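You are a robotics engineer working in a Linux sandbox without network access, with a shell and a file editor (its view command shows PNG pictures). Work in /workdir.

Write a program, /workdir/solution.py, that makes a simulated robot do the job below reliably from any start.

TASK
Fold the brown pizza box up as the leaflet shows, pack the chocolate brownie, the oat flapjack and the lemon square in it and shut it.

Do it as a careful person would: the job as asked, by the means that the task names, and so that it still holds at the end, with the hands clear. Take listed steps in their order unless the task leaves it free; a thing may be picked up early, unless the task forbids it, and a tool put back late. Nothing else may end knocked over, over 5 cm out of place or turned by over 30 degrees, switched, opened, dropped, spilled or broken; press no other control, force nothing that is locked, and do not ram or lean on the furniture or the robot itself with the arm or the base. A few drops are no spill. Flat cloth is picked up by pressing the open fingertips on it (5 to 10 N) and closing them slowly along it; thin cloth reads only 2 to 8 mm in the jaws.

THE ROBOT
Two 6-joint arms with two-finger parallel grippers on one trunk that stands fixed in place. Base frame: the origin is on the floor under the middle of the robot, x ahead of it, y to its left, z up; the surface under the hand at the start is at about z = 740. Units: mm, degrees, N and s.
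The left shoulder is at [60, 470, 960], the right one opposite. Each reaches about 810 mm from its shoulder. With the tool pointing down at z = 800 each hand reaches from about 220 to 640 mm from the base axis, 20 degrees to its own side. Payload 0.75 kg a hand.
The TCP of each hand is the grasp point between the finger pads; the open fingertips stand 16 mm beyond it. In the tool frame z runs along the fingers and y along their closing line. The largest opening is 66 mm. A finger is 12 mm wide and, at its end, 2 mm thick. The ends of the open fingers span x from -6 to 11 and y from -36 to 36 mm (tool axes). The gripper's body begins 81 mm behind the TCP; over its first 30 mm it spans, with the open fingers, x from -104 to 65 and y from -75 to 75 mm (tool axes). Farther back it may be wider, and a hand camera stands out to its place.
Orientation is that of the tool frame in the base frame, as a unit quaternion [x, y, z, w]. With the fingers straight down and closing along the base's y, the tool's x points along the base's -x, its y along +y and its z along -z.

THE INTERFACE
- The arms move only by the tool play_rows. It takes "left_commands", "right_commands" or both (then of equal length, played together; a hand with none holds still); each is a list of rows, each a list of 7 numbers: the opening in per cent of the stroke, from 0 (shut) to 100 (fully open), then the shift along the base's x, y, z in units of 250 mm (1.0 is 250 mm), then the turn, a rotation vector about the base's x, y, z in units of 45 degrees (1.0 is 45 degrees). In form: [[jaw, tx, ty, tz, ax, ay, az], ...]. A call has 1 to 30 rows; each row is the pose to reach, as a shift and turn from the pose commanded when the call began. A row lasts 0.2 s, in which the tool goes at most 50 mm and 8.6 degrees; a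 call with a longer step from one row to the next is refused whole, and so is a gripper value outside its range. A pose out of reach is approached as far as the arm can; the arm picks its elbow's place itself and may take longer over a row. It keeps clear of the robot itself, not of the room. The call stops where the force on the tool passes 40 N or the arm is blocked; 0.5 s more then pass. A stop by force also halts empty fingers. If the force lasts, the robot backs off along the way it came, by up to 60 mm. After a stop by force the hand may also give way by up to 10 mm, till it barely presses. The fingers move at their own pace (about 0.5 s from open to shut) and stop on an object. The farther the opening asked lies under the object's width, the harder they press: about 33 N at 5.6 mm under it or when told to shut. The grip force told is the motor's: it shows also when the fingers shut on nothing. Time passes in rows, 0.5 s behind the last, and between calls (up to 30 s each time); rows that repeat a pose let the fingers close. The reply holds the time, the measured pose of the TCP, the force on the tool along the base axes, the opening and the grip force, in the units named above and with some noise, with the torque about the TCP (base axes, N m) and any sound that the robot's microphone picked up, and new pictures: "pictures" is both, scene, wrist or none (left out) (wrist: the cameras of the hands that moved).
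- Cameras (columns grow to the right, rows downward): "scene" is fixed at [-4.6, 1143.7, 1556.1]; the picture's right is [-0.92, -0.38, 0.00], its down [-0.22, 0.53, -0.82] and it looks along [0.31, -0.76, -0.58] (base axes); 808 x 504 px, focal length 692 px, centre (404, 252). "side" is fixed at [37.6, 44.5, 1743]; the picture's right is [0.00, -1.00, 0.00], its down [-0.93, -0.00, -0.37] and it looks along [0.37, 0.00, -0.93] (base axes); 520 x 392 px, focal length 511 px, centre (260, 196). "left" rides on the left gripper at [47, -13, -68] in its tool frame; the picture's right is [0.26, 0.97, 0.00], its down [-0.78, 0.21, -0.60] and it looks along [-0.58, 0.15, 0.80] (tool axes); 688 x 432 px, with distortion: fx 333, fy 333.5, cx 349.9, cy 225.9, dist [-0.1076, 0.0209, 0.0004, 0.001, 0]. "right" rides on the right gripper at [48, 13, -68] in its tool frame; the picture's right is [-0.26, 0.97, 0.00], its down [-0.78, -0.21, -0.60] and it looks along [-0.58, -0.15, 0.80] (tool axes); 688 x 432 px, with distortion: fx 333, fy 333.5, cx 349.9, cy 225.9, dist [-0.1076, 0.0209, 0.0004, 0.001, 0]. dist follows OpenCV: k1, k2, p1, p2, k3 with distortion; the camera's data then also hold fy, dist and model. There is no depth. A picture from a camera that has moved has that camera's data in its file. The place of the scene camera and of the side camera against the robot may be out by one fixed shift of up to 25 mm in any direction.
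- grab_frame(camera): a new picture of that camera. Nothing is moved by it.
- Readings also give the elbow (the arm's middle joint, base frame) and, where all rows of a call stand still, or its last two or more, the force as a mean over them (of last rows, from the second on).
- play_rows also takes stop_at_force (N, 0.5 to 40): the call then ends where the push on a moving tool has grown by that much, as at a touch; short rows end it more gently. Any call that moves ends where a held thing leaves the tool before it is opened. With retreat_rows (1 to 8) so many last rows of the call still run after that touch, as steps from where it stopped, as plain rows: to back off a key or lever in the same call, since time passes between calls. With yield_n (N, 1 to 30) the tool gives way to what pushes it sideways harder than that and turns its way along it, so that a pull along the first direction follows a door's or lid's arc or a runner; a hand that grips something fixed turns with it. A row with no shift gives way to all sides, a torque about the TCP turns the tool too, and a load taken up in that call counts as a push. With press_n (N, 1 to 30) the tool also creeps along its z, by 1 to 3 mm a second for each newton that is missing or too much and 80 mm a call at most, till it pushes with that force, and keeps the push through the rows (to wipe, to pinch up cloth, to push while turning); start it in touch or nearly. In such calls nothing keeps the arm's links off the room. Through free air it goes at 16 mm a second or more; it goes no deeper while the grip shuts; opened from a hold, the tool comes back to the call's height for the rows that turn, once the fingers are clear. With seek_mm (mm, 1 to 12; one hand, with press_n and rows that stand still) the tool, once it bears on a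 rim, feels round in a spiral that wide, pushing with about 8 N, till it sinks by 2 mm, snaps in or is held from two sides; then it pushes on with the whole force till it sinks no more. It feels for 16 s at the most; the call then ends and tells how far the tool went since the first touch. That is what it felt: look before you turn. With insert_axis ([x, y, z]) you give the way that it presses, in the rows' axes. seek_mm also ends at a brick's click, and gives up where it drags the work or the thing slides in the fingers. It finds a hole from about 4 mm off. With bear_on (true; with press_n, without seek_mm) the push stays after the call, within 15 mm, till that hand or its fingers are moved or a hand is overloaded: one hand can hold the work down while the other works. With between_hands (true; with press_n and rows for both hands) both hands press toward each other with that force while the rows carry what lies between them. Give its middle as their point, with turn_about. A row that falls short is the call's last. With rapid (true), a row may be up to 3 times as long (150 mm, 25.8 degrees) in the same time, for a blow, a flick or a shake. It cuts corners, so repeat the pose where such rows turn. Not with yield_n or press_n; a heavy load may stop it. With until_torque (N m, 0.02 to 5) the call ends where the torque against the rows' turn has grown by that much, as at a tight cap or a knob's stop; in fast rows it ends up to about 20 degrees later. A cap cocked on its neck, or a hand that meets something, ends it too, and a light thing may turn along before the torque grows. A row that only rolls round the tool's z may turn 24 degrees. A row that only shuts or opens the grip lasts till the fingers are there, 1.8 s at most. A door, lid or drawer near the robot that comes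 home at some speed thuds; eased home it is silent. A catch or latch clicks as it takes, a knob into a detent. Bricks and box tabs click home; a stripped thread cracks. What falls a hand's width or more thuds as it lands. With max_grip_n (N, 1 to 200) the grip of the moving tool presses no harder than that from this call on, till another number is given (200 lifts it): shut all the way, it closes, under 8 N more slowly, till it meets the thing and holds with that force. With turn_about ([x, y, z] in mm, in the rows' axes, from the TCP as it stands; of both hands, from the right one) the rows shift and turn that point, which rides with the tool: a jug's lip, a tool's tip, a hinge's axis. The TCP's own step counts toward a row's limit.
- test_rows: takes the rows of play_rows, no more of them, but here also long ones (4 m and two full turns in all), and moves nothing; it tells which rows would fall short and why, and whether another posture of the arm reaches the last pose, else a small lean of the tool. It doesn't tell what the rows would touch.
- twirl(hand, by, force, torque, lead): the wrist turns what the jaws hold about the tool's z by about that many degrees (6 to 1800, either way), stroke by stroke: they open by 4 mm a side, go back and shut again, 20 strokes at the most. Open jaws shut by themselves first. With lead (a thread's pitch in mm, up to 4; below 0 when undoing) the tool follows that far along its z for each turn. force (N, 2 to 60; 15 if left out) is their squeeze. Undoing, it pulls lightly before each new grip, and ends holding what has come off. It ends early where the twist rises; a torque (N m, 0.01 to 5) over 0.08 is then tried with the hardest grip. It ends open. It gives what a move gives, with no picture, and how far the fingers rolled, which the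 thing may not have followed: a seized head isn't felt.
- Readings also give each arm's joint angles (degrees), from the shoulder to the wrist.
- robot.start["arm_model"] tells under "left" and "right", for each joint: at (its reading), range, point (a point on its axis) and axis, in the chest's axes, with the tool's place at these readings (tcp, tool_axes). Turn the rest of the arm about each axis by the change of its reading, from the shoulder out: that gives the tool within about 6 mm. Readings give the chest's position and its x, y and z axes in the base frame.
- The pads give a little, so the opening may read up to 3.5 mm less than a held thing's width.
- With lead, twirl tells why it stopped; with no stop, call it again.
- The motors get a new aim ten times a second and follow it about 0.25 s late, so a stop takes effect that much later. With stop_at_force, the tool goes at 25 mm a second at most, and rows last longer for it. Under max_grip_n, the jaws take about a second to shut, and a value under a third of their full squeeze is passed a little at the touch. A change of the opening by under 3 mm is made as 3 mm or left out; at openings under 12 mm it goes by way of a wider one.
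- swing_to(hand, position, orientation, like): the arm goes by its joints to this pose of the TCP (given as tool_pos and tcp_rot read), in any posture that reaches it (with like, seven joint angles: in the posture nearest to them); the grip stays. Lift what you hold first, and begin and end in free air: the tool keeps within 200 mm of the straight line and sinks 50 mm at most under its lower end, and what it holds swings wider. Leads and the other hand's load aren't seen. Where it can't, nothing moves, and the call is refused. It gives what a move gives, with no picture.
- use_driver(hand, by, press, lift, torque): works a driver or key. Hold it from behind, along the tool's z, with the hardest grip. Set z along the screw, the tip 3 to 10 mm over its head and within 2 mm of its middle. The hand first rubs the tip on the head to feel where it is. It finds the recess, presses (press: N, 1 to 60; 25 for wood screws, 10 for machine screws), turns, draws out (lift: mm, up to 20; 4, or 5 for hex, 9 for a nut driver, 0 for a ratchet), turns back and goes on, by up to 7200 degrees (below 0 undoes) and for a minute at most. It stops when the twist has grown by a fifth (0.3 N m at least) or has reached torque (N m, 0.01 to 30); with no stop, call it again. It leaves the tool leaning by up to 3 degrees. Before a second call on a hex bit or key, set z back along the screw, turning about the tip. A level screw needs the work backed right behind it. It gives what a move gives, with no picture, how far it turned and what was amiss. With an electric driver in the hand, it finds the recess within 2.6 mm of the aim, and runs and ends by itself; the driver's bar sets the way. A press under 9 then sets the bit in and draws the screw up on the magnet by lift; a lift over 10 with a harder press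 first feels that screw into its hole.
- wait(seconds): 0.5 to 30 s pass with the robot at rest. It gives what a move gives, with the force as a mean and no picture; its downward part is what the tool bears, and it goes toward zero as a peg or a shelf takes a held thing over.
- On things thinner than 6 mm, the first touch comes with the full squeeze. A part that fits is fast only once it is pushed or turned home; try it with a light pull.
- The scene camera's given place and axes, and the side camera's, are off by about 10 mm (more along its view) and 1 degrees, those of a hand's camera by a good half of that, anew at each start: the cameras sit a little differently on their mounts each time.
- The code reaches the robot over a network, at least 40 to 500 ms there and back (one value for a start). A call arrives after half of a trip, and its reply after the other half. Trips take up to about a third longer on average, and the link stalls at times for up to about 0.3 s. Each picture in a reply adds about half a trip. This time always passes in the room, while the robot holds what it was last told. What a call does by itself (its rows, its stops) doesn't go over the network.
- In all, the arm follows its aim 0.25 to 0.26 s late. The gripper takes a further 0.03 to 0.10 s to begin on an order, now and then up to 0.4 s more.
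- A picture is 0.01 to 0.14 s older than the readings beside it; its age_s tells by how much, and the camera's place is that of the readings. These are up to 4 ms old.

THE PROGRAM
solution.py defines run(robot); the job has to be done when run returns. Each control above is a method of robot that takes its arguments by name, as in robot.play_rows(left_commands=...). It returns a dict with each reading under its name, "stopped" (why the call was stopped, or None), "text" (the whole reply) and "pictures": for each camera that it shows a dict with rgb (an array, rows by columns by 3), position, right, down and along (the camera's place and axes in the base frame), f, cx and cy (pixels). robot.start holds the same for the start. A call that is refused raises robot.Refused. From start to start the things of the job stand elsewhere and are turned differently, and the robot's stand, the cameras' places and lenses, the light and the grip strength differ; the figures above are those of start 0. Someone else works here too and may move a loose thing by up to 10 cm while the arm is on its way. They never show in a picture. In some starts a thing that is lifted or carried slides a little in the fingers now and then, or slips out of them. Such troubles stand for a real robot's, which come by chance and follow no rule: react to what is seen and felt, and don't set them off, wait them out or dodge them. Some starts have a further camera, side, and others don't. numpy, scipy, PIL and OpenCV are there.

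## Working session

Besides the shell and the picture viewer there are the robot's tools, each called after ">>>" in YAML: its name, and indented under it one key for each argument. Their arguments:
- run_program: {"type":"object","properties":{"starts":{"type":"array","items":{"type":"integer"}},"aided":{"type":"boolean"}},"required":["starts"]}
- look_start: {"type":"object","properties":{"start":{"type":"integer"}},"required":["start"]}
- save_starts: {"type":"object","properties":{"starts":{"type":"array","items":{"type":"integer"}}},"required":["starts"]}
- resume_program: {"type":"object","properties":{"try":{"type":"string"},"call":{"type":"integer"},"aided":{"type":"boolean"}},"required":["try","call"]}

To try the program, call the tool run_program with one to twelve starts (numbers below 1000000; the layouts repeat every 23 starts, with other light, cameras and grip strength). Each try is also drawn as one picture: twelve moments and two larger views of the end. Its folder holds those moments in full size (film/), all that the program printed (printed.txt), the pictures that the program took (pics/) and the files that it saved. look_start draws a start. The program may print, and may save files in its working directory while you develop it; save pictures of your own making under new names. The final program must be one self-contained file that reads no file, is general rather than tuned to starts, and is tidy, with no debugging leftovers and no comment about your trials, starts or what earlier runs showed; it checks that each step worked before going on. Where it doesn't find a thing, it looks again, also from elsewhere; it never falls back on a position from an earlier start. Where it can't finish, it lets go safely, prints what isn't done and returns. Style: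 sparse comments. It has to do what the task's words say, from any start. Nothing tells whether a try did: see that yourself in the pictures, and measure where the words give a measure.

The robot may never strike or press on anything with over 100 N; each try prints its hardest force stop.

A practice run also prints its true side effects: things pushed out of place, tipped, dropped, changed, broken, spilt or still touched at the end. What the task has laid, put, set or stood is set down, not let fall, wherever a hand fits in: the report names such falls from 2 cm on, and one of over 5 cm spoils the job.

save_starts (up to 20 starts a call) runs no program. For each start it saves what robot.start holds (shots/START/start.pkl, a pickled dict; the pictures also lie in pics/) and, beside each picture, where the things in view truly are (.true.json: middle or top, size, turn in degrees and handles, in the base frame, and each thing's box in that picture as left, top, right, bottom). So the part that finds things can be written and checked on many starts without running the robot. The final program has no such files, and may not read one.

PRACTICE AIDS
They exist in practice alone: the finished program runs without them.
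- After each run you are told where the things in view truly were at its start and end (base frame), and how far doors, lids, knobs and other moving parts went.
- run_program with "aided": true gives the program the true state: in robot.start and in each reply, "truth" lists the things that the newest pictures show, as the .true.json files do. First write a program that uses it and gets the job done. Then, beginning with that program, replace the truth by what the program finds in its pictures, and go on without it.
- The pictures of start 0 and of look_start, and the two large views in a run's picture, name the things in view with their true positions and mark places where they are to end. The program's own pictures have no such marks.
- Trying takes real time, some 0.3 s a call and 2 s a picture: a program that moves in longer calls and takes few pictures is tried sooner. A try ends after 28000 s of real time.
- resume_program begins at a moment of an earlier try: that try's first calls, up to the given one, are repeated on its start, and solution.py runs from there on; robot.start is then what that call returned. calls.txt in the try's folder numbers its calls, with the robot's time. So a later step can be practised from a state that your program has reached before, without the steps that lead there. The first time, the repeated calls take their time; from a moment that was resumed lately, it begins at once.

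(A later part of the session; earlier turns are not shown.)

```bash
cd /workdir; cat src/job.py
```

```text
class Job(Rig):
    def __init__(self, robot):
        super().__init__(robot)
        self.box = self.table = None
        self.unsure, self.cakes = {}, {}

    def fixed_views(self):
        pictures = [self.robot.grab_frame(camera=name)['pictures'][name] for name in self.robot.start['pictures'] if name not in ('left', 'right')]
        return [View(picture, *camera_pose(picture)) for picture in pictures]

    def survey(self):
        """Finds the blank, and learns from its outline where the arms truly are."""
        for arm in self.arms:
            arm.sync()
        for arm in self.arms:
            arm.park()
        for _ in range(3):
            fixed = self.fixed_views()
            box, shots = search(Box(430, 190, 0), fixed, 260, 90), {}
            for arm in self.arms:
                shots[arm] = []
                for i, (toward, aside, roll) in enumerate(GLANCES):
                    target = box(0, (-110, 40, 230)[i % 3] if arm is self.left else -90, 0)
                    if arm is self.right:
                        toward, roll = toward + 10, 0.6 * roll
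                    if arm.gaze(target, arm.facing(target, toward, aside, roll), (250, 300)[i % 2]):
                        shots[arm].append(arm.snap())
                arm.park()
            if self.settle(box, shots):
                self.table = Table(self.box, [arm.view(shot) for arm in shots for shot in shots[arm]])
                return
        raise Trouble('the blank is not seen well enough')

    def settle(self, box, shots):
        for arm in shots:
            arm.error = np.zeros(15)
        for rough in (True, False, True, False):
            sights = {arm: [(shot[0], *seen) for shot in shots[arm] for seen in [sight(box, arm.view(shot), rough)] if seen] for arm in shots}
            if not any(sights.values()):
                break
            box, agreed = calibrate(box, sights)
            if not rough and agreed > 0.8 and all(len(sights[arm]) >= max(6, 0.7 * len(shots[arm])) for arm in shots):
                self.box = box
                return True
        return False

    def update(self, views, guess=None):
        """Brings the box up to date if these views show it; True once they also show the creases that were last worked on."""
        box = recognise(guess or self.box, views, self.unsure)
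        if box:
            shown, found = tally(box, views)
            clear = [name for name in self.unsure for some in [carried(name)] if found[some].sum() > max(7, 0.6 * shown[some].sum())]
            self.box = box.bent({name: self.box.angle[name] for name in self.unsure if name not in clear})
            if len(clear) == len(self.unsure):
                self.unsure = {}
                return True
        return None if box is None else False

    def peek(self, arm):
        """Looks at the box from where the hand is, and from farther off if that doesn't do."""
        view = arm.view()
        if not self.update([view]):
            p, R = arm.aim()
            self.look(arm, view)
            arm.go(p, R)

    def look(self, arm, *views):
        """Looks at the box from one side after another till it is made out."""
        placed = False
        for i, (toward, aside, roll) in enumerate(LOOKS):
            spots = [self.box.on(name, PANELS[name].hinge) for name in self.unsure] * 2 + [self.box(0, 30, 0)]
            target = vec(*np.mean(spots, 0)[:2], TABLE)
            if arm.gaze(target, arm.facing(target, toward, aside, roll), 290):
                views = *views[-2:], arm.view()
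            if len(views) > 1:
                seen = self.update(views)
                if seen is None:
                    seen = self.update(views, search(self.box, views, 120, 30))
                if seen:
                    return
                placed |= seen is not None
            if i % 3 == 2 and not placed:
                self.box, views = search(self.box, self.fixed_views(), 160, 45), ()
        if not placed:
            raise Trouble('the box is not found')
        self.unsure = {}

    def persist(self, step, *args):
        """Does a step; after a mishap the hands draw back, look again and take it up from what is then seen."""
        for remaining in (2, 1, 0):
            try:
                return step(*args)
            except Trouble as trouble:
                if not remaining:
                    raise
                print(f'{trouble}; trying again')
                self.retire()
                if self.box:
                    self.look(self.left)

    def retire(self):
        for arm in self.arms:
            with suppress(Trouble, self.robot.Refused):
                withdraw(arm)

    def station(self, wish, suits, yaws):
        """The place nearest to the wish that is clear of other things and suits the next step with some room to spare."""
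        points, wish = self.box.footprint(), vec(*wish)
        places = [vec(x, y, yaw) for x in range(350, 560, 10) for y in range(-20, 400, 10) for yaw in yaws]
        for place in sorted(places, key=lambda place: np.linalg.norm((place - wish) * (1, 1, 4))):
            box = self.box.moved(*place)
            if self.table.room(box, points) > 15 and suits(box, 6):
                return box
        raise Trouble('there is no room for the box')

    def route(self, goal):
        """Places through which the box gets to the goal clear of other things."""
        points = self.box.footprint()
        a, b = (vec(box.x, box.y, box.yaw) for box in (self.box, goal))

        def cost(via):
            way = np.r_[np.linspace(a, via, 9)[1:], np.linspace(via, b, 9)[1:]]
            return sum(max(0, 8 - self.table.room(goal.moved(*p), points)) for p in way) + 0.02 * np.abs(via - (a + b) / 2).sum()

        via = min((a + (b - a) * (0.5, 0.5, t) + (x, y, 0) for t in (0.5, 0, 1) for x in range(-60, 61, 20) for y in range(-60, 61, 20)), key=cost)
        return [goal.moved(*via), goal]

    def drag(self, goal):
        """Draws the flat blank along with the fingertips; it can't be turned that way."""
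        arm, box = self.left, self.box
        spot = max((vec(x, y, CARD) for y in (60, 140) for x in (0, 45)), key=lambda p: min(box(*p)[0] - self.table.edge, 70) - 0.1 * p[0] - 0.01 * p[1])
        hold(arm, box(*spot), either(arm, box.R @ frame(-Z, Y), box(*spot), goal(*spot)), 12, jaw=66)
        for place in self.route(goal):
            arm.move((place(*spot), None), point=TIP, speed=8, push=4.5 * unit(place(*spot) - arm.aim(TIP)[0]) - 12 * Z)
        unhold(arm)
        self.box = goal
        self.look(arm)

    def slide(self, goal):
        """Moves the box by one of its side walls."""
        arm, box = self.left, self.box
        side = -1 if box.angle['left side'] > 45 else 1
        way = [box] + self.route(goal)
        spot, outside = vec(84 * side, 0, 14), vec(93 * side, 0, 14)
        Q = max((turn(axis, lean) @ frame(-Z, s * X) for axis, lean in ((X, 0), (X, -10), (X, -20)) for s in (1, -1)),
                key=lambda Q: min(8, arm.ease([(b(*spot) - b.R @ Q @ TIP, b.R @ Q) for b in way])) - Q[2, 2])
        arm.go(box(*outside) + 76 * Z, box.R @ Q, point=TIP, jaw=44)
        arm.move((box(*outside), None), point=TIP, speed=15)
        arm.move((box(*spot), None, ORIGIN, 0), point=TIP, speed=3, max_grip_n=20, rest=2)
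        arm.move(*[(b(*spot), b.R @ Q) for b in way[1:]], point=TIP, speed=15, rate=3, rest=1)
        arm.move((goal(*outside), None, ORIGIN, 40), point=TIP, speed=3)
        arm.move((goal(*outside) + 100 * Z, None), point=TIP, speed=20)
        self.box = goal
        self.look(arm)

    def place(self, wish, suits, near=30):
        """Has the box stand where the next step can be done."""
        goal = self.station(wish, suits, (0, -10, 10, -20, 20))
        for _ in range(4):
            box = self.box
            if np.hypot(box.x - goal.x, box.y - goal.y) < near and abs(box.yaw - goal.yaw) < near / 4 and suits(box, 0):
                return
            self.slide(box.moved(goal.x, goal.y, goal.yaw))
        raise Trouble('the box cannot be moved')

    def foldable(self, box, name, spare, drift=0):
        """Whether the left hand can work on this panel, also after its strokes have shifted the box by drift."""
        shifted = box.moved(*box(*(-drift * PANELS[name].out))[:2], box.yaw)
        for box in (box, shifted)[:2 if drift else 1]:
            if box.x < max(self.table.edge + 70, 372) + spare:
                return False
            crease = Crease(self.left, box, name)
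            outer = crease.spot(-crease.length - 12)
            if (crease.room < 3 + spare / 2 or outer[0] < self.table.edge + 8 + spare
                    or crease.spot(-20)[0] < 278 + spare or self.table.room(box, box.local(outer)[None]) < 12 + spare):
                return False
        return True

    def fold(self, name, enough, tilt, jaw=None, wish=None):
        """Raises a panel and creases it till it stays at enough degrees."""
        crease, tries, late, sweeps = None, 0, 0, 0
        for _ in range(18):
            angle = self.box.angle[name]
            if angle >= enough - 1.5 * max(sweeps - 2, 0):
                return
            movable = max(self.box.angle['left side'], self.box.angle['right side']) > 45
            if movable and not self.foldable(self.box, name, -3):
                self.place(wish, lambda box, spare: self.foldable(box, name, spare, 25))
                crease = None
            if not crease or not crease.suits(self.box):
                crease = Crease(self.left, self.box, name)
                crease.hover()
                self.peek(self.left)
            crease.box = self.box
            if angle > 50 and jaw:
                self.unsure = {name: (50, 110)}
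                crease.sweep(max(jaw - 2 * sweeps, 14), 30)
                sweeps += 1
            else:
                grip, rate = CATCHES[tries % len(CATCHES)] if angle < 4 else (10.5 if angle < 16 else 18, 3.5)
                tries, late = tries + (angle < 4), late + (angle >= 22)
                self.unsure = {name: (0, 84)}
                if crease.stroke(grip, rate, 40 if jaw or angle < 10 else 30 if angle < 22 else min(13 + 5 * late, 40)):
                    crease.bend(tilt)
            self.peek(self.left)
        raise Trouble(f'the {name} does not come up')

    def first_side(self):
        """The side wall to begin with; the flat blank is dragged till there is one within reach."""
        for _ in range(4):
            for name in SIDES:
                if self.foldable(self.box, name, 0, 20):
                    return name
            wish = self.box.x - 40, self.box.y + 70, 0
            self.drag(self.station(wish, lambda box, spare: self.foldable(box, SIDES[0], 2 * spare, 20), [self.box.yaw]))
        raise Trouble('the blank cannot be moved')

    def sides(self):
        first = max(SIDES, key=self.box.angle.get)
        if self.box.angle[first] < 15:
            first = self.first_side()
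        for name in sorted(SIDES, key=lambda name: name != first):
            wish = 400 if name == SIDES[0] else 430, 235, 0
            if name != first:
                self.place(wish, lambda box, spare: self.foldable(box, name, spare, 25), near=60)
            self.fold(name, 82, 44, 20, wish)
            self.box = self.box.bent({name.replace('side', end + ' ear'): -4 for end in ('front', 'back')})

    def front_anchor(self, box, x):
        return box(x, -165, CARD), box.R @ turn(X, 35) @ frame(-Z, Y)

    def ears(self):
        def suits(box, spare):
            anchors = [(p - R @ TIP + h * Z, R) for x in (-50, 50) for p, R in [self.front_anchor(box, x)] for h in (0, 70)]
            return (self.at_front(box, spare) and self.right.ease(anchors) > 0
                    and all(ear_way(self.left, box, name)[0] > spare / 2 for name in EARS))

        for attempt in range(4):
            todo = [name for name in EARS if self.box.angle[name] < (78 if 'front' in name else 84)]
            if not todo:
                return
            self.place((400, 225, -5), suits, near=40)
            for x in (50, -50):
                names = [name for name in todo if (name == 'right front ear') == (x < 0)]
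                if names:
                    hold(self.right, *self.front_anchor(self.box, x))
                    for name in names:
                        self.unsure[name] = -6, 111
                        fold_ear(self.left, self.box, name, 5 + 8 * attempt)
                        self.box = self.box.bent({name: 88})
                    unhold(self.right, 60)
            withdraw(self.right)
            self.look(self.left)
        raise Trouble('the ears do not stay in')

    def base_anchor(self, box, y=25):
        return box(0, y, CARD), box.R @ turn(X, -27) @ frame(-Z, Y)

    def anchorable(self, box, spare, front):
        """Whether the left hand can hold the base down here, with the table clear that far in front."""
        p, R = self.base_anchor(box)
        return (box.x > max(self.table.edge + 85, 372) + spare and self.table.room(box, np.array([(0, -front, 0)])) > spare
                and self.left.ease([(p - R @ TIP, R)]) > 0)

    def at_front(self, box, spare):
        """Whether the hands can raise the front wall here."""
        way = raising(box)
        return self.anchorable(box, spare, 205) and self.right.ease(way[:-1:2] + way[-1:]) > 2 + spare / 2

    def front_wall(self):
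        for _ in range(4):
            if self.box.angle['front'] > 43:
                return
            if self.box.angle['front'] < 8:
                self.fold('inner', 17, 10, wish=(400, 225, 0))
            self.place((400, 205, 0), self.at_front, near=60)
            box, arm, way = self.box, self.right, raising(self.box)
            hold(self.left, *self.base_anchor(box, -10), 20)
            self.unsure = {'front': (0, 90)}
            arm.go(*way[0][:2], jaw=0)
            arm.move(way[1], speed=12, max_grip_n=200)
            for k in range(2, len(way), 3):
                arm.move(*way[k:k + 3], speed=5, rest=1)
            self.wait(20)
            arm.move(*[under_front(box, angle) for angle in (85, 70, 55, 40)], front_pose(box, -120, 70, 48), speed=10)
            arm.park()
            unhold(self.left)
            self.look(self.left)
        raise Trouble('the front wall does not come up')

    def wall_top(self):
        for _ in range(3):
            if self.box.angle['top'] > 35:
                return
            self.place((400, 205, 0), lambda box, spare: top_way(self.left, box)[0] > spare / 2, near=150)
            self.unsure = {'front': (20, 80), 'top': (0, 90), 'inner': (0, 60)}
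            fold_top(self.left, self.box, 25)
            self.box = self.box.bent({'front': 46, 'top': 50, 'inner': 10})
            self.look(self.left)
        raise Trouble('the wall top does not fold')

    def roll_lean(self, box, spare):
        """The least sideways lean with which the right hand can roll the front wall."""
        return next((side for side in (0, 10, 20, 30) if self.right.ease(rolling(box, side)[::2]) > spare / 2), None)

    def double_wall(self):
        for _ in range(4):
            if self.box.angle['front'] < 76:
                self.roll()
            if self.box.angle['front'] >= 76 and self.latch():
                return
        raise Trouble('the front wall does not lock')

    def roll(self):
        self.place((400, 130, 10), lambda box, spare: self.anchorable(box, spare, 160) and self.roll_lean(box, spare) is not None, near=60)
        box, arm = self.box, self.right
        hold(self.left, *self.base_anchor(box), 20)
        way, self.unsure = rolling(box, self.roll_lean(box, 0)), {'front': (30, 93), 'top': (36, 99), 'inner': (0, 120)}
        arm.go(*front_pose(box, -110, 70, 45, 44)[:2], jaw=44)
        arm.move(way[0], speed=15, max_grip_n=200)
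        for pose in way[1:]:
            arm.move(pose, speed=4, rate=3, rest=1)
            if arm.force()[2] > 20 and arm.at(TIP)[2] > TABLE + 32:
                break
        arm.move((arm.pose()[0] + 70 * Z, None), speed=15)
        arm.park()
        unhold(self.left)
        self.box = box.bent({'front': 90, 'top': 75, 'inner': 100})
        self.look(self.left)

    def latch(self):
        self.place((400, 150, 0), lambda box, spare: min(pinch_way(self.left, box, x)[0] for x in (46, -46)) > spare / 2, near=150)
        for x, grip in ((0, 14), (0, 200), (46, 20), (-46, 20)):
            pinch_wall(self.left, self.box, x, grip)
            p = self.box(x, -84, 53)
            hold(self.left, p, either(self.left, self.box.R @ frame(-Z, X), p, p + 70 * Z), 24)
            self.wait(3)
            unhold(self.left, 70)
            if self.clicks >= 2:
                break
        self.box, self.unsure = self.box.bent({'front': 90, 'top': 90, 'inner': 90}), {'front': (30, 93)}
        self.look(self.left)
        return self.clicks >= 2 and self.box.angle['front'] > 84

    def lid_edges(self):
        for name in WINGS:
            self.fold(name, 88, 44, 16, (self.box.x, 150, 0))
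        self.fold('flap', 40, 6, wish=(self.box.x, 150, 0))

    def top_anchor(self, box):
        p = box(0, -83, 54)
        return p, either(self.right, box.R @ turn(X, 38) @ frame(-Z, X), p, p + 70 * Z)

    def at_lid(self, box, spare):
        """Whether the hands can raise and shut the lid here."""
        (p, R), (q, S) = self.top_anchor(box), backstop(box)
        tuck = [(flap_spot(box, 62, 104) - tucking(box) @ tip(32, -1), tucking(box)), (box(0, -56, 51) - tucking(box, 18) @ tip(54, 1), tucking(box, 18))]
        return (box.x > max(self.table.edge + 90, 350) + spare and min(self.right.ease([(p - R @ TIP, R)]), self.right.ease(tuck)) > spare / 2
                and min(lid_way(self.left, box)[0], wing_way(self.left, box)[0]) > spare / 2 and self.left.ease([(q - S @ TIP, S)]) > 0)

    def back_wall(self):
        for _ in range(4):
            if self.box.angle['back'] > 34:
                return
            self.place((400, 110, 0), self.at_lid, near=80)
            box, arm = self.box, self.left
            hold(self.right, *self.top_anchor(box))
            self.unsure = {'back': (0, 75), 'lid': (-6, 30)}
            if box.angle['back'] < 16:
                lift_lid(arm, box)
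                self.box = box.bent({'back': 25})
            else:
                side = push_lid(arm, box, 100)
                self.wait(25)
                p, R = lid_pose(box, 40, side, 25)
                arm.move(*[lid_pose(box, angle, side) for angle in np.linspace(95, 42, 10)], (p, R), (p - 50 * R[:, 2], R), (p - 50 * R[:, 2] + 100 * Z, R))
                self.box = box.bent({'back': 41})
            unhold(self.right)
            self.right.park()
            self.look(arm)
        raise Trouble('the back wall does not come up')

    def find(self, *names):
        """Looks for cakes where they last were, then all over the table; a find has to show from a second side too."""
        missing = list(names)
        known = [self.cakes[name].p for name in names if name in self.cakes]
        for attempt, place in enumerate(known * 2 + [*HAUNTS, self.box(0, 0, 0)] * 2):
            arm = self.left if place[1] > min(self.box.y - 90, 0) else self.right
            arm.other().park()
            if not arm.gaze(place, arm.facing(place, 10, 0, (0, 40, -40)[attempt % 3]), 270):
                continue
            view = arm.view()
            for cake in filter(None, [spot(view, name, place, 170, self.box) for name in missing]):
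                for aside, roll in ((15, 30), (-15, -30), (0, 70)):
                    seen = arm.gaze(cake.p, arm.facing(cake.p, 5, aside, roll), 230) and spot(arm.view(), cake.name, cake.p, 12, self.box)
                    if seen and np.linalg.norm(seen.p[:2] - cake.p[:2]) < 10:
                        self.cakes[cake.name] = seen
                        missing.remove(cake.name)
                        break
            if not missing:
                return
        raise Trouble(f'the {missing[0]} is not found')

    def carry(self, cake, goal, grasp, swing):
        """Takes a cake to the goal, unless it turns out to lie elsewhere than planned for."""
        arm, jaw = grasp.arm, min(66, grasp.width + 20)
        arm.other().park()
        p, R = grasp_pose(grasp, cake.p)
        arm.go(p + R @ HOVER, R, jaw=66)
        arm.move((p + R @ HOVER, R), rest=1)
        seen = spot(arm.view(), cake.name, cake.p, 12, self.box)
        twist = seen and (seen.yaw - cake.yaw + 45) % 90 - 45
        if not seen or np.linalg.norm(seen.p[:2] - cake.p[:2]) > 8 or abs(twist) > 8:
            return
        grasp, swing = grasp._replace(heading=grasp.heading + twist), swing - twist
        p, R = grasp_pose(grasp, seen.p)
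        arm.move((p - 30 * R[:, 2], R), speed=20, jaw=jaw, rest=1)
        arm.move((p, R), speed=6, rest=1)
        arm.grip(0, rows=9, max_grip_n=GENTLE)
        try:
            arm.laden = True
            way = carriage(self.box, grasp, seen.p, goal, swing)
            for poses, speed in ((way[:1], 12), (way[1:], 22), ([grasp_pose(grasp, goal + 12 * Z, swing)], 14), ([grasp_pose(grasp, goal, swing)], 4)):
                if abs(arm.width() - grasp.width + 3) > 7:
                    raise Trouble(f'the {cake.name} is not in the hand')
                arm.move(*poses, speed=speed, rate=5, rest=1)
        finally:
            arm.laden = False
        self.cakes[cake.name] = Cake(cake.name, goal, seen.yaw + swing)
        arm.grip(grasp.width + 12, rows=4)
        p, R = arm.aim()
        arm.move((p + 30 * Z, R), speed=10)
        arm.move((p + 55 * Z - 50 * R[:, 2], R), speed=20)

    def pack(self):
        """Where the right hand can't reach far enough into the box, a cake is set down near by and then moved on."""
        self.find(*CAKES)
        self.place((350, 0, 0), lambda box, spare: box.x > max(self.table.edge + 80, 354) + spare, near=25)
        names, far = list(CAKES), 3 * unit(self.box(0, 0, 0) - self.right.points[1])
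        for i, name in enumerate(names):
            for _ in range(7):
                self.find(name)
                cake, later = self.cakes[name], [n for n in names[i + 1:] if not self.cakes[n].inside(self.box)]
                if cake.inside(self.box) and (not later or packing(self.arms, self.box, self.cakes, later)):
                    break
                plan = packing(self.arms, self.box, self.cakes, [name] + later) or packing(self.arms, self.box, self.cakes, [name], far)
                if cake.inside(self.box) and (not plan or np.linalg.norm(plan[0] - cake.p) < 15):
                    break
                if not plan:
                    raise Trouble(f'the {name} is out of reach')
                self.carry(cake, *plan)
                self.right.park()
                self.look(self.left)
            else:
                raise Trouble(f'the {name} does not get into the box')

    def shut(self):
        for _ in range(4):
            angle = self.box.angle['back'] + self.box.angle['lid']
            if angle > 174:
                return
            if angle > 162:
                self.press_lid()
            else:
                self.tuck_lid()
        raise Trouble('the lid does not stay shut')

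    def press_lid(self):
        arm, p = self.left, self.box(0, -60, 52)
        self.unsure = {'back': (20, 90), 'lid': (0, 96)}
        arm.go(p + 90 * Z, either(arm, self.box.R @ frame(-Z, X), p, p + 90 * Z), point=TIP, jaw=0)
        arm.move((p + 45 * Z, None), point=TIP, speed=15)
        sink(arm, p, TIP)
        self.wait(30)
        unhold(arm)
        self.box = self.box.bent({'back': 88, 'lid': 90})
        self.look(arm)

    def tuck_lid(self):
        self.place((400, 110, 0), self.at_lid, near=150)
        box, left, right = self.box, self.left, self.right
        hold(right, *self.top_anchor(box))
        self.unsure = {'back': (20, 90), 'lid': (0, 96)}
        push_lid(left, box, 148)
        p, R = right.pose()
        right.move((p, R), (p - 15 * R[:, 2], R), speed=5)
        right.move((box(0, -135, 95), R), point=TIP)
        low, high, flap = tip(32, -1), tip(32, 1), box.angle['flap']
        right.go(flap_spot(box, 58, flap, 45) - 30 * box.R @ Y, tucking(box), point=low, jaw=32)
        right.move((flap_spot(box, 58, flap, 12), None), point=low, speed=15)
        right.move((flap_spot(box, 58, flap), None), (flap_spot(box, 62, flap + 4), None, -2 * Z), point=low, speed=5, rest=1)
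        p, R = backstop(box)
        left.move((left.aim(TIP)[0] + 50 * Z, None), point=TIP, speed=15)
        left.go(box(0, 125, 150), either(left, R, p, p + 150 * Z), point=TIP)
        left.move((box(0, 110, 12), None), point=TIP, speed=20)
        left.move((p + 4 * Z, None), (p, None), (p, None, -20 * Z), point=TIP, speed=5, rest=1)
        force, back = 0.0, box.R @ Y
        for lid, angle in [(62, a) for a in np.linspace(flap + 14, 103, 5)] + [(62, 103)] * 2 + [(lid, 103) for lid in (66, 70, 74, 76, 78)]:
            goal = flap_spot(box, lid, angle)
            right.move((goal, None), point=low, push=(force + 4 * (angle - flap) / (103 - flap)) * back - 2 * Z, speed=5, rest=1)
            force = np.clip(force + 0.25 * (goal - right.at(low)) @ back, -2, 9)
        p = right.at(high)
        for lean, jaw in ((30, 32), (22, 40), (18, 54)):
            right.move((p - tucking(box, lean) @ tip(jaw, 1), tucking(box, lean), -2 * Z, jaw), speed=4, rate=3, rest=1)
        p = box(0, -56, 54)
        sink(right, p, tip(54, 1))
        self.wait(25)
        right.move((p, None), (p + 15 * Z, None), point=tip(54, 1), speed=5)
        right.move((p + 110 * Z, None), point=tip(54, 1))
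        left.move((left.at(TIP), None), (box(0, 110, 10), None), (box(0, 125, 130), None), point=TIP, speed=12)
        right.park()
        self.box = box.bent({'back': 88, 'lid': 90, 'flap': 90})
        self.look(left)


SIDES = 'left side', 'right side'
WINGS = 'left wing', 'right wing'
EARS = 'left front ear', 'left back ear', 'right back ear', 'right front ear'
CATCHES = [(14, 4), (14, 6), (10.5, 4), (17, 5)]
HAUNTS = [vec(x, y, TABLE) for x, y in ((480, -170), (420, -280), (420, -60), (580, -100), (580, -270), (520, 60), (400, -420))]
LOOKS = [(5, 0, 20), (15, 0, 70), (5, 0, -40), (20, 20, 20), (15, -20, -70), (-10, 0, 0), (25, 0, -10), (0, 20, 85), (0, -20, 40)]
GLANCES = [(0, 0, 0), (25, 0, 0), (-15, 0, 20), (0, 30, 10), (25, 25, 60), (0, 0, 85), (-15, 20, 80), (25, -10, 85),
           (0, -30, 50), (0, -30, -10), (25, -25, -60), (0, 0, -85), (-15, -20, -80), (25, 10, -85), (0, 30, -50)]


def run(robot):
    job = Job(robot)
    steps = {'finding the blank': job.survey, 'the side walls': job.sides, 'the ears': job.ears, 'the front wall': job.front_wall,
             'the wall top': job.wall_top, 'the inner wall and its tabs': job.double_wall, "the lid's wings and flap": job.lid_edges,
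             'the back wall': job.back_wall, 'packing the cakes': job.pack, 'shutting the lid': job.shut}
    for i, step in enumerate(steps.values()):
        try:
            job.persist(step)
        except (Trouble, robot.Refused) as trouble:
            print(f'Stopped: {trouble}. Not done: {", ".join(list(steps)[i:])}.')
            job.retire()
            return
    print('The box is folded, packed and shut.')
```

```bash
cd /workdir; cat src/act.py
```

```text
TIP = vec(3.5, 0, 16)


def tip(jaw, side, back=0.0):
    return vec(3.5, side * (jaw / 2 + back), 16)


def cos(a):
    return np.cos(np.radians(a))


def sin(a):
    return np.sin(np.radians(a))


def either(arm, Q, *points):
    """Of the two ways round, the one that leaves the joints more room with the fingertips at these points."""
    return max((Q, Q @ turn(Z, 180)), key=lambda R: arm.ease([(p - R @ TIP, R) for p in points]))


def hold(arm, p, R, press=18, jaw=0):
    arm.go(p + 70 * Z - 20 * R[:, 2], R, point=TIP, jaw=jaw)
    arm.move((p + 10 * Z, None), point=TIP, speed=20)
    arm.move((p, None), (p, None, -press * Z), point=TIP, speed=5)


def unhold(arm, height=110):
    p = arm.at(TIP)
    arm.move((p, None), (p + 15 * Z, None), point=TIP, speed=5)
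    arm.move((p + height * Z, None), point=TIP)


def sink(arm, p, point):
    """Presses harder and harder till this point of the tool is down at p."""
    for press in range(0, 15, 2):
        arm.move((p, None, -press * Z), point=point, speed=3, rest=1)
        if arm.at(point)[2] < p[2] + 1:
            break


class Crease:
    """A hand at work on a panel whose parent lies flat: the inner fingertip stands on the parent, the outer one moves the panel."""

    def __init__(self, arm, box, name):
        self.arm, self.box, self.name, self.panel = arm, box, name, PANELS[name]
        self.length = max((PANELS[list(PANELS)[i]].corners - self.panel.hinge).dot(self.panel.out).max() for i in carried(name)[:2])
        ranked = []
        for self.along in (10, 30, -10) if 'wing' in name else (0, 20, -20):
            for self.lean in (0, -8, 8):
                for self.side in (1, -1):
                    room = self.ease()
                    ranked.append((min(room, 24) - abs(self.lean) / 2 - 50 * (room < 0), room, self.along, self.lean, self.side))
            if max(ranked)[0] >= 20:
                break
        _, self.room, self.along, self.lean, self.side = max(ranked)

    def ease(self):
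        poses = [(self.spot(d) - self.tilt(a) @ self.heel(w), self.tilt(a)) for d, a, w in ((12, -3, 66), (12, 20, 60), (12, 31, 40), (0, 44, 3), (42, 38, 22))]
        return self.arm.ease(poses)

    def suits(self, box):
        self.box = box
        return self.ease() > 0

    @property
    def inward(self):
        return -self.box.R @ self.panel.out

    def spot(self, d):
        out = self.panel.out
        return self.box(*(self.panel.hinge + self.along * abs(np.cross(out, Z)) - out * (d + 2) + CARD / 2 * Z))

    def tilt(self, a):
        return turn(np.cross(Z, self.inward), a) @ turn(self.inward, self.lean) @ frame(-Z, self.side * self.inward)

    def heel(self, jaw):
        """The inner fingertip's lowest corner."""
        return tip(jaw, self.side, 2) - 5.6 * np.sign(round(self.tilt(0)[2, 0], 2)) * X

    def foot(self):
        return vec(*self.arm.at(self.heel(self.arm.width()))[:2], TABLE + CARD)

    def firm(self):
        """Friction in the joints takes from a press when the arm draws in, and adds to it when it reaches out."""
        return 17 - 3 * np.tanh(4 * self.inward @ unit(self.spot(0) - self.arm.points[1]))

    def hover(self):
        self.arm.go(self.spot(12) + 115 * Z, self.tilt(0), point=self.heel(66), jaw=66)

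    def touch(self, p):
        """Presses the inner fingertip down on p; returns what has to be added to a press for it to come true."""
        self.arm.move((p, None), (p, None, -12 * Z), point=self.heel(66), speed=5)
        return 0.8 * np.clip(20 - self.arm.force()[2], -8, 6)

    def land(self, d):
        """Sets the inner fingertip on the card, d from the crease, and the outer one on the table; returns tilt and added press."""
        arm, heel, p, a = self.arm, self.heel(66), self.spot(d), -CARD / 1.15
        arm.move((p + 10 * Z, self.tilt(a)), point=heel, speed=18, jaw=66)
        extra = self.touch(p)
        gap = arm.at(heel)[2] - arm.at(heel * (1, -1, 1))[2] - CARD
        if abs(gap) > 0.25:
            a += np.clip(gap, -3, 3) / 1.2
            arm.move((p, self.tilt(a)), point=heel, push=-(12 + extra) * Z)
        return a, extra

    def rock(self, p, path, **options):
        """With the inner fingertip staying on p, goes through (tilt, jaw, press)."""
        return self.arm.move(*[(p - self.tilt(a) @ self.heel(w), self.tilt(a), -f * Z, w) for a, w, f in path], **options)

    def roll(self, tilts, press, creep=0):
        """Rocks over the inner fingertip while the jaws keep their grip; creep is how far that fingertip slides meanwhile."""
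        p, w = self.foot(), self.arm.width()
        self.arm.move(*[(p - creep * a / 40 * self.inward - self.tilt(a) @ self.heel(w - 5 * (a / 40) ** 2), self.tilt(a)) for a in tilts], push=-press * Z)

    def stroke(self, grip, rate, most):
        """Pinches the panel's edge and takes it up some way; True once the jaws have shut it upright."""
        arm, angle = self.arm, self.box.angle[self.name]
        a, extra = self.land(min(18, 60.5 - self.length * cos(angle)))
        press = extra + (self.firm() if angle < 12 else 14)
        if angle < 4:
            arm.move((arm.aim()[0] + 4 * self.inward, None), push=-(12 + extra) * Z, jaw=0, max_grip_n=8, rest=2)
            a, press = a + 1.2, press + 3
            self.roll([a], 12 + extra)
            arm.move((arm.aim()[0], None), push=-press * Z)
        else:
            arm.move((arm.aim()[0] + 4 * self.inward, None), push=-press * Z, jaw=0, max_grip_n=10.5, rest=2)
        arm.grip(0, rows=4 if angle > 26 else 1, max_grip_n=grip)
        if arm.width() < 30 and angle > 10:
            return True
        if arm.width() > 30:
            self.roll(np.arange(a + rate, most, rate), press, 5 * (angle > 16))
            a = most - 2
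        w, p = arm.width(), self.foot()
        self.rock(p, [(a * (1 - t), w + (66 - w) * t, press * min(0.5, 1 - t)) for t in (0.2, 0.4, 0.6, 0.8, 1)], jaw=w)
        arm.move((p + 10 * Z, None), (p + 55 * Z, None), (self.spot(12) + 115 * Z, None), point=self.heel(66), speed=20)
        return False

    def bend(self, tilt):
        """Clamps the upright panel and lays it over."""
        arm, p = self.arm, self.foot()
        arm.move((p, self.tilt(0)), point=self.heel(3), push=-7 * Z, max_grip_n=200, rest=1)
        arm.move((p, self.tilt(tilt)), point=self.heel(3), rate=4, push=-7 * Z)
        arm.move((p, self.tilt(0)), point=self.heel(3), rate=5, push=-4 * Z)
        arm.move((p - 12 * self.inward + 6 * Z, None, ORIGIN, 50), point=TIP, speed=12)
        self.leave()

    def sweep(self, jaw, dwell, d=42):
        """With the inner fingertip standing d from the crease, the outer one takes the raised panel over toward it."""
        arm, p = self.arm, self.spot(d)
        arm.move((self.spot(12) + 45 * Z, self.tilt(4)), (self.spot(12) + 10 * Z, None), point=self.heel(66), speed=18, jaw=66, max_grip_n=200)
        arm.move((p + 10 * Z, None), point=self.heel(66), speed=15)
        press = self.firm() + self.touch(p)
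        path = [(t, min(66, d * cos(t) + self.length * cos(a - t) + 2), press) for a in (68, 76, 84, 92) for t in [a - 55]]
        path += [(38, w, press) for w in np.linspace(path[-1][1], 22, 12)]
        path += [(38 - 10 * t, 22 + (jaw - 22) * t, press) for t in (0.25, 0.5, 0.75, 1) if jaw < 22]
        self.rock(p, path, rest=1)
        arm.rig.wait(dwell)
        self.rock(p, [(38, w, f) for w, f in zip(np.linspace(22, 66, 8), np.linspace(press, 4, 8))] + [(10, 66, 0)])
        self.leave()

    def leave(self):
        self.arm.move((self.arm.aim()[0] + 108 * Z, self.tilt(0)), speed=20)


def withdraw(arm):
    """Takes the hand up out of whatever it was at."""
    p, R = arm.pose()
    if p[2] < TABLE + 200:
        jaw = max(arm.jaw, arm.width() + 12) if arm.width() > 1.5 else arm.jaw
        for lift in (ORIGIN, 20 * (Z - R[:, 2]), 20 * (Z - R[:, 2]) + max(0, TABLE + 160 - p[2]) * Z):
            with suppress(Trouble):
                arm.move((p + lift, R), speed=12, jaw=min(jaw, 66), rest=1)
    arm.park()


def ear_pose(box, name, angle, side, wall=92):
    sx, sy = np.sign(PANELS[name].hinge[:2])
    R = frame(-Z, box.bent({PANELS[name].parent: 90, name: angle}).frames()[name][0] @ Z * side)
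    p = box.bent({PANELS[name].parent: wall, name: angle}).on(name, vec(sx * 119, sy * 124, CARD / 2))
    return vec(*p[:2], TABLE + 30) - R @ TIP, R


def ear_way(arm, box, name):
    """The room that the joints have in folding an ear, and the way round that gives it."""
    return max((arm.ease([ear_pose(box, name, angle, side) for angle in (0, 50, 100, 156)]), side) for side in (1, -1))


def fold_ear(arm, box, name, dwell):
    """Twists an ear in with the jaws; a push would bend the side wall instead."""
    start, side = box.angle[name], ear_way(arm, box, name)[1]
    p, R = ear_pose(box, name, start, side, box.angle[PANELS[name].parent])
    arm.go(p + 60 * Z, R, jaw=36)
    arm.move((p, R), speed=15)
    arm.move((*ear_pose(box, name, start, side), ORIGIN, 0), speed=4, max_grip_n=200, rest=2)
    arm.move(*[ear_pose(box, name, angle, side) for angle in np.linspace(start, 156, 24)[1:]], rest=1)
    arm.rig.wait(dwell)
    p, R = ear_pose(box, name, 90, side, 86)
    arm.move(*[ear_pose(box, name, angle, side) for angle in np.linspace(150, 96, 9)], (p, R), (p, R, ORIGIN, 26), (p, R), (p + 60 * Z, R), speed=15)


def pinch_way(arm, box, x):
    p = box(x, -85, 17)
    R = either(arm, box.R @ frame(-Z, Y), p, p + 75 * Z)
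    return arm.ease([(p + h * Z - R @ TIP, R) for h in (-14, 75)]), p, R


def pinch_wall(arm, box, x, grip):
    """Squeezes the doubled front wall and strokes it downward, which draws the tabs into their slots."""
    _, p, R = pinch_way(arm, box, x)
    arm.go(p + 75 * Z, R, point=TIP, jaw=34)
    arm.move((p, None), point=TIP, speed=12)
    arm.grip(0, rows=5, max_grip_n=grip)
    arm.move((p - 4 * Z, None, -16 * Z), point=TIP, speed=2, rest=1)
    arm.move((p - 14 * Z, None, -18 * Z), point=TIP, speed=2, rest=2)
    arm.move((p - 10 * Z, None, -4 * Z), (p - 10 * Z, None, ORIGIN, 34), (p + 75 * Z, None), point=TIP, speed=15)


def front_pose(box, u, z, lean, jaw=0, push=0, press=0, side=0):
    """The hand at the front wall, with its lower fingertip u inside the wall's crease."""
    R = box.R @ turn(X, lean) @ turn(Y, -side) @ frame(-Z, Y)
    return box(0, u - 89, z) - R @ tip(jaw, -1), R, box.R @ vec(0, push, -press), jaw


def under_front(box, angle, force=0.0, reach=40):
    """The fingertips under the inner wall, reach mm from the wall top's crease, with the front wall at this angle."""
    shape = box.bent({'front': angle})
    _, y, z = box.local(shape.on('inner', vec(0, -137 - reach, 0)))
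    _, push, lift = force * box.R.T @ shape.frames()['inner'][0] @ Z
    return front_pose(box, y + 89, max(z, 4), 48, 0, push, -lift)


def raising(box):
    """Poses that wedge the fingertips under the inner wall's lifted edge and push the front wall upright."""
    _, y, z = box.local(box.bent({'front': 0}).on('inner', vec(0, -190.8, 0)))
    way = [front_pose(box, y + 89 + u, h, 48, 0, push) for u, h, push in ((-30, 60, 0), (-12, 4, 0), (0.55 * z, 4, 1))]
    return way + [under_front(box, angle, 3, max(40, 46 - angle / 5)) for angle in range(4, 101, 8)]


def top_pose(box, side, front, lean, back=0.0):
    """The fingertips on both faces of the wall top, at its crease with the front wall."""
    R = box.R @ turn(X, lean) @ frame(-Z, side * Y)
    return box.bent({'front': front}).on('front', vec(0, -136.5, CARD / 2)) - R @ (TIP + back * Z), R


def top_way(arm, box):
    return max((arm.ease([top_pose(box, side, 55, lean, back) for lean, back in ((14, 80), (14, 0), (-15, 0), (-43, 0))]), side) for side in (1, -1))


def fold_top(arm, box, dwell):
    """Creases the wall top; the jaws cover the crease next to it, which would give way first."""
    start, side = box.angle['front'], top_way(arm, box)[1]
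    arm.go(*top_pose(box, side, start, 14, 80), jaw=36)
    arm.move(top_pose(box, side, start, 14), speed=15)
    arm.move((*top_pose(box, side, start, 14), ORIGIN, 0), speed=4, max_grip_n=200, rest=3)
    arm.move(*[(*top_pose(box, side, start + (38 - start) * t, 14 - 57 * t), -7 * min(1, 2 * t) * Z) for t in np.linspace(0, 1, 14)], rest=1)
    arm.rig.wait(dwell)
    arm.move(*[top_pose(box, side, 46, lean) for lean in np.linspace(-38, -6, 6)])
    arm.move((*top_pose(box, side, 46, -6), ORIGIN, 36), rest=2)
    arm.move(top_pose(box, side, 46, -6, 80), speed=15)


# The lower finger bears the front wall while the upper one takes the inner wall over: share of the sideways lean, u, z, lean, jaw, push, press.
ROLL = [(0, -62, 12, 45, 44, 0, 0), (0, -36, 22, 45, 44, 1, 0), (0, -23, 33, 45, 44, 3, -1), (0, -13, 37, 45, 44, 5, -1), (0, -5, 38, 45, 60, 3, 0),
        (0, -5, 38, 24, 58, 1, 1), (0.4, -5, 38, 13, 50, -1, 4), (0.8, -4, 36, 3, 42, -1, 7), (1, -3, 26, 0, 32, 0, 6), (1, -2.5, 19, -1, 20, 0, 4),
        (1, -2, 17, -1, 14, 0, 2), (1, -5, 10, -1, 27, 0, 2), (1, -2, 10, -1, 14, 0, 0), (1, -5, 8, -1, 24, 0, 2), (1, 3.5, 8, -1, 0, 0, 0),
        (1, 3.5, 5, -1, 0, 0, 14), (1, -12, 8, -1, 32, 0, 0)]


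def rolling(box, side):
    return [front_pose(box, *row, side=side * share) for share, *row in ROLL]


def wing_pose(box, angle, along, side, rise=0.0):
    """The hand on the left wing, with the back wall and the lid in line at this angle."""
    R, t = box.bent({'back': angle, 'lid': 0}).frames()['lid']
    Q = R @ turn(Y, 7) @ turn(X, -47) @ frame(-Z, side * X)
    return R @ vec(-78.5, along, 14) + t + rise * Z - Q @ TIP, Q


def wing_way(arm, box):
    return max((min(arm.ease([wing_pose(box, angle, along, side) for angle in (0, 25, 50, 76)]), 10), along, side) for along in (245, 205) for side in (1, -1))


def lift_lid(arm, box):
    """Creases the back wall by the lid's wing; a push from below would bend the lid's own crease."""
    way, start = wing_way(arm, box)[1:], box.angle['back']
    arm.go(*wing_pose(box, start, *way, 70), jaw=28)
    arm.move(wing_pose(box, start, *way), speed=15)
    arm.grip(0, rows=4, max_grip_n=15)
    arm.move(*[wing_pose(box, angle, *way) for angle in np.linspace(start, 76, 16)], rest=1)
    arm.rig.wait(20)
    arm.move(*[wing_pose(box, angle, *way) for angle in np.linspace(76, 30, 10)])
    arm.grip(28, rows=3)
    p, R = arm.aim()
    arm.move((p - 60 * R[:, 2], R), speed=15)


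def lid_pose(box, angle, side, gap=0.0):
    """Where shut fingers stand to bear the lid from behind at this angle from the table."""
    lean = np.interp(angle, (100, 180), (42, 15))
    R = box.R @ turn(X, -lean) @ frame(-Z, side * X)
    shape, up, away = box.bent({'back': min(angle, 90), 'lid': max(angle - 90, 0)}), -R[:, 2], box.R @ vec(0, cos(lean), -sin(lean))
    if angle < 90 - lean:
        p = shape.on('lid', vec(0, 306.5, 0)) - 25 * up + (6 + gap) * away
    else:
        p = shape.on('lid', vec(0, np.interp(angle, (48, 80, 100, 150), (281.5, 215, 215, 298)), -gap - 6 * abs(sin(angle + lean))))
    return p - R @ TIP, R


def lid_way(arm, box):
    return max((arm.ease([lid_pose(box, angle, side) for angle in (40, 60, 90, 120, 152)]), side) for side in (1, -1))


def push_lid(arm, box, end):
    """Gets behind the lid and takes it up to this angle from the table; returns the way round that the hand is."""
    side, start = lid_way(arm, box)[1], box.angle['back'] + box.angle['lid']
    p, R = lid_pose(box, start, side, 25)
    arm.go(p - 50 * R[:, 2] + 90 * Z, R, jaw=0)
    arm.move((p - 50 * R[:, 2], R), (p, R), speed=20, max_grip_n=200)
    arm.move(*[lid_pose(box, angle, side) for angle in np.arange(start, start + 12, 1.5)], speed=6)
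    arm.move(*[lid_pose(box, angle, side) for angle in np.linspace(start + 12, end, int(end - start) // 4)], rest=1)
    return side


def flap_spot(box, lid, flap, gap=0.0):
    return box.bent({'back': 90, 'lid': lid, 'flap': flap}).on('flap', vec(0, 334, -gap))


def tucking(box, lean=44):
    return box.R @ turn(X, lean) @ frame(-Z, Y)


def backstop(box):
    return box(0, 93.5, 1), box.R @ turn(X, -17) @ frame(-Z, Y)
```

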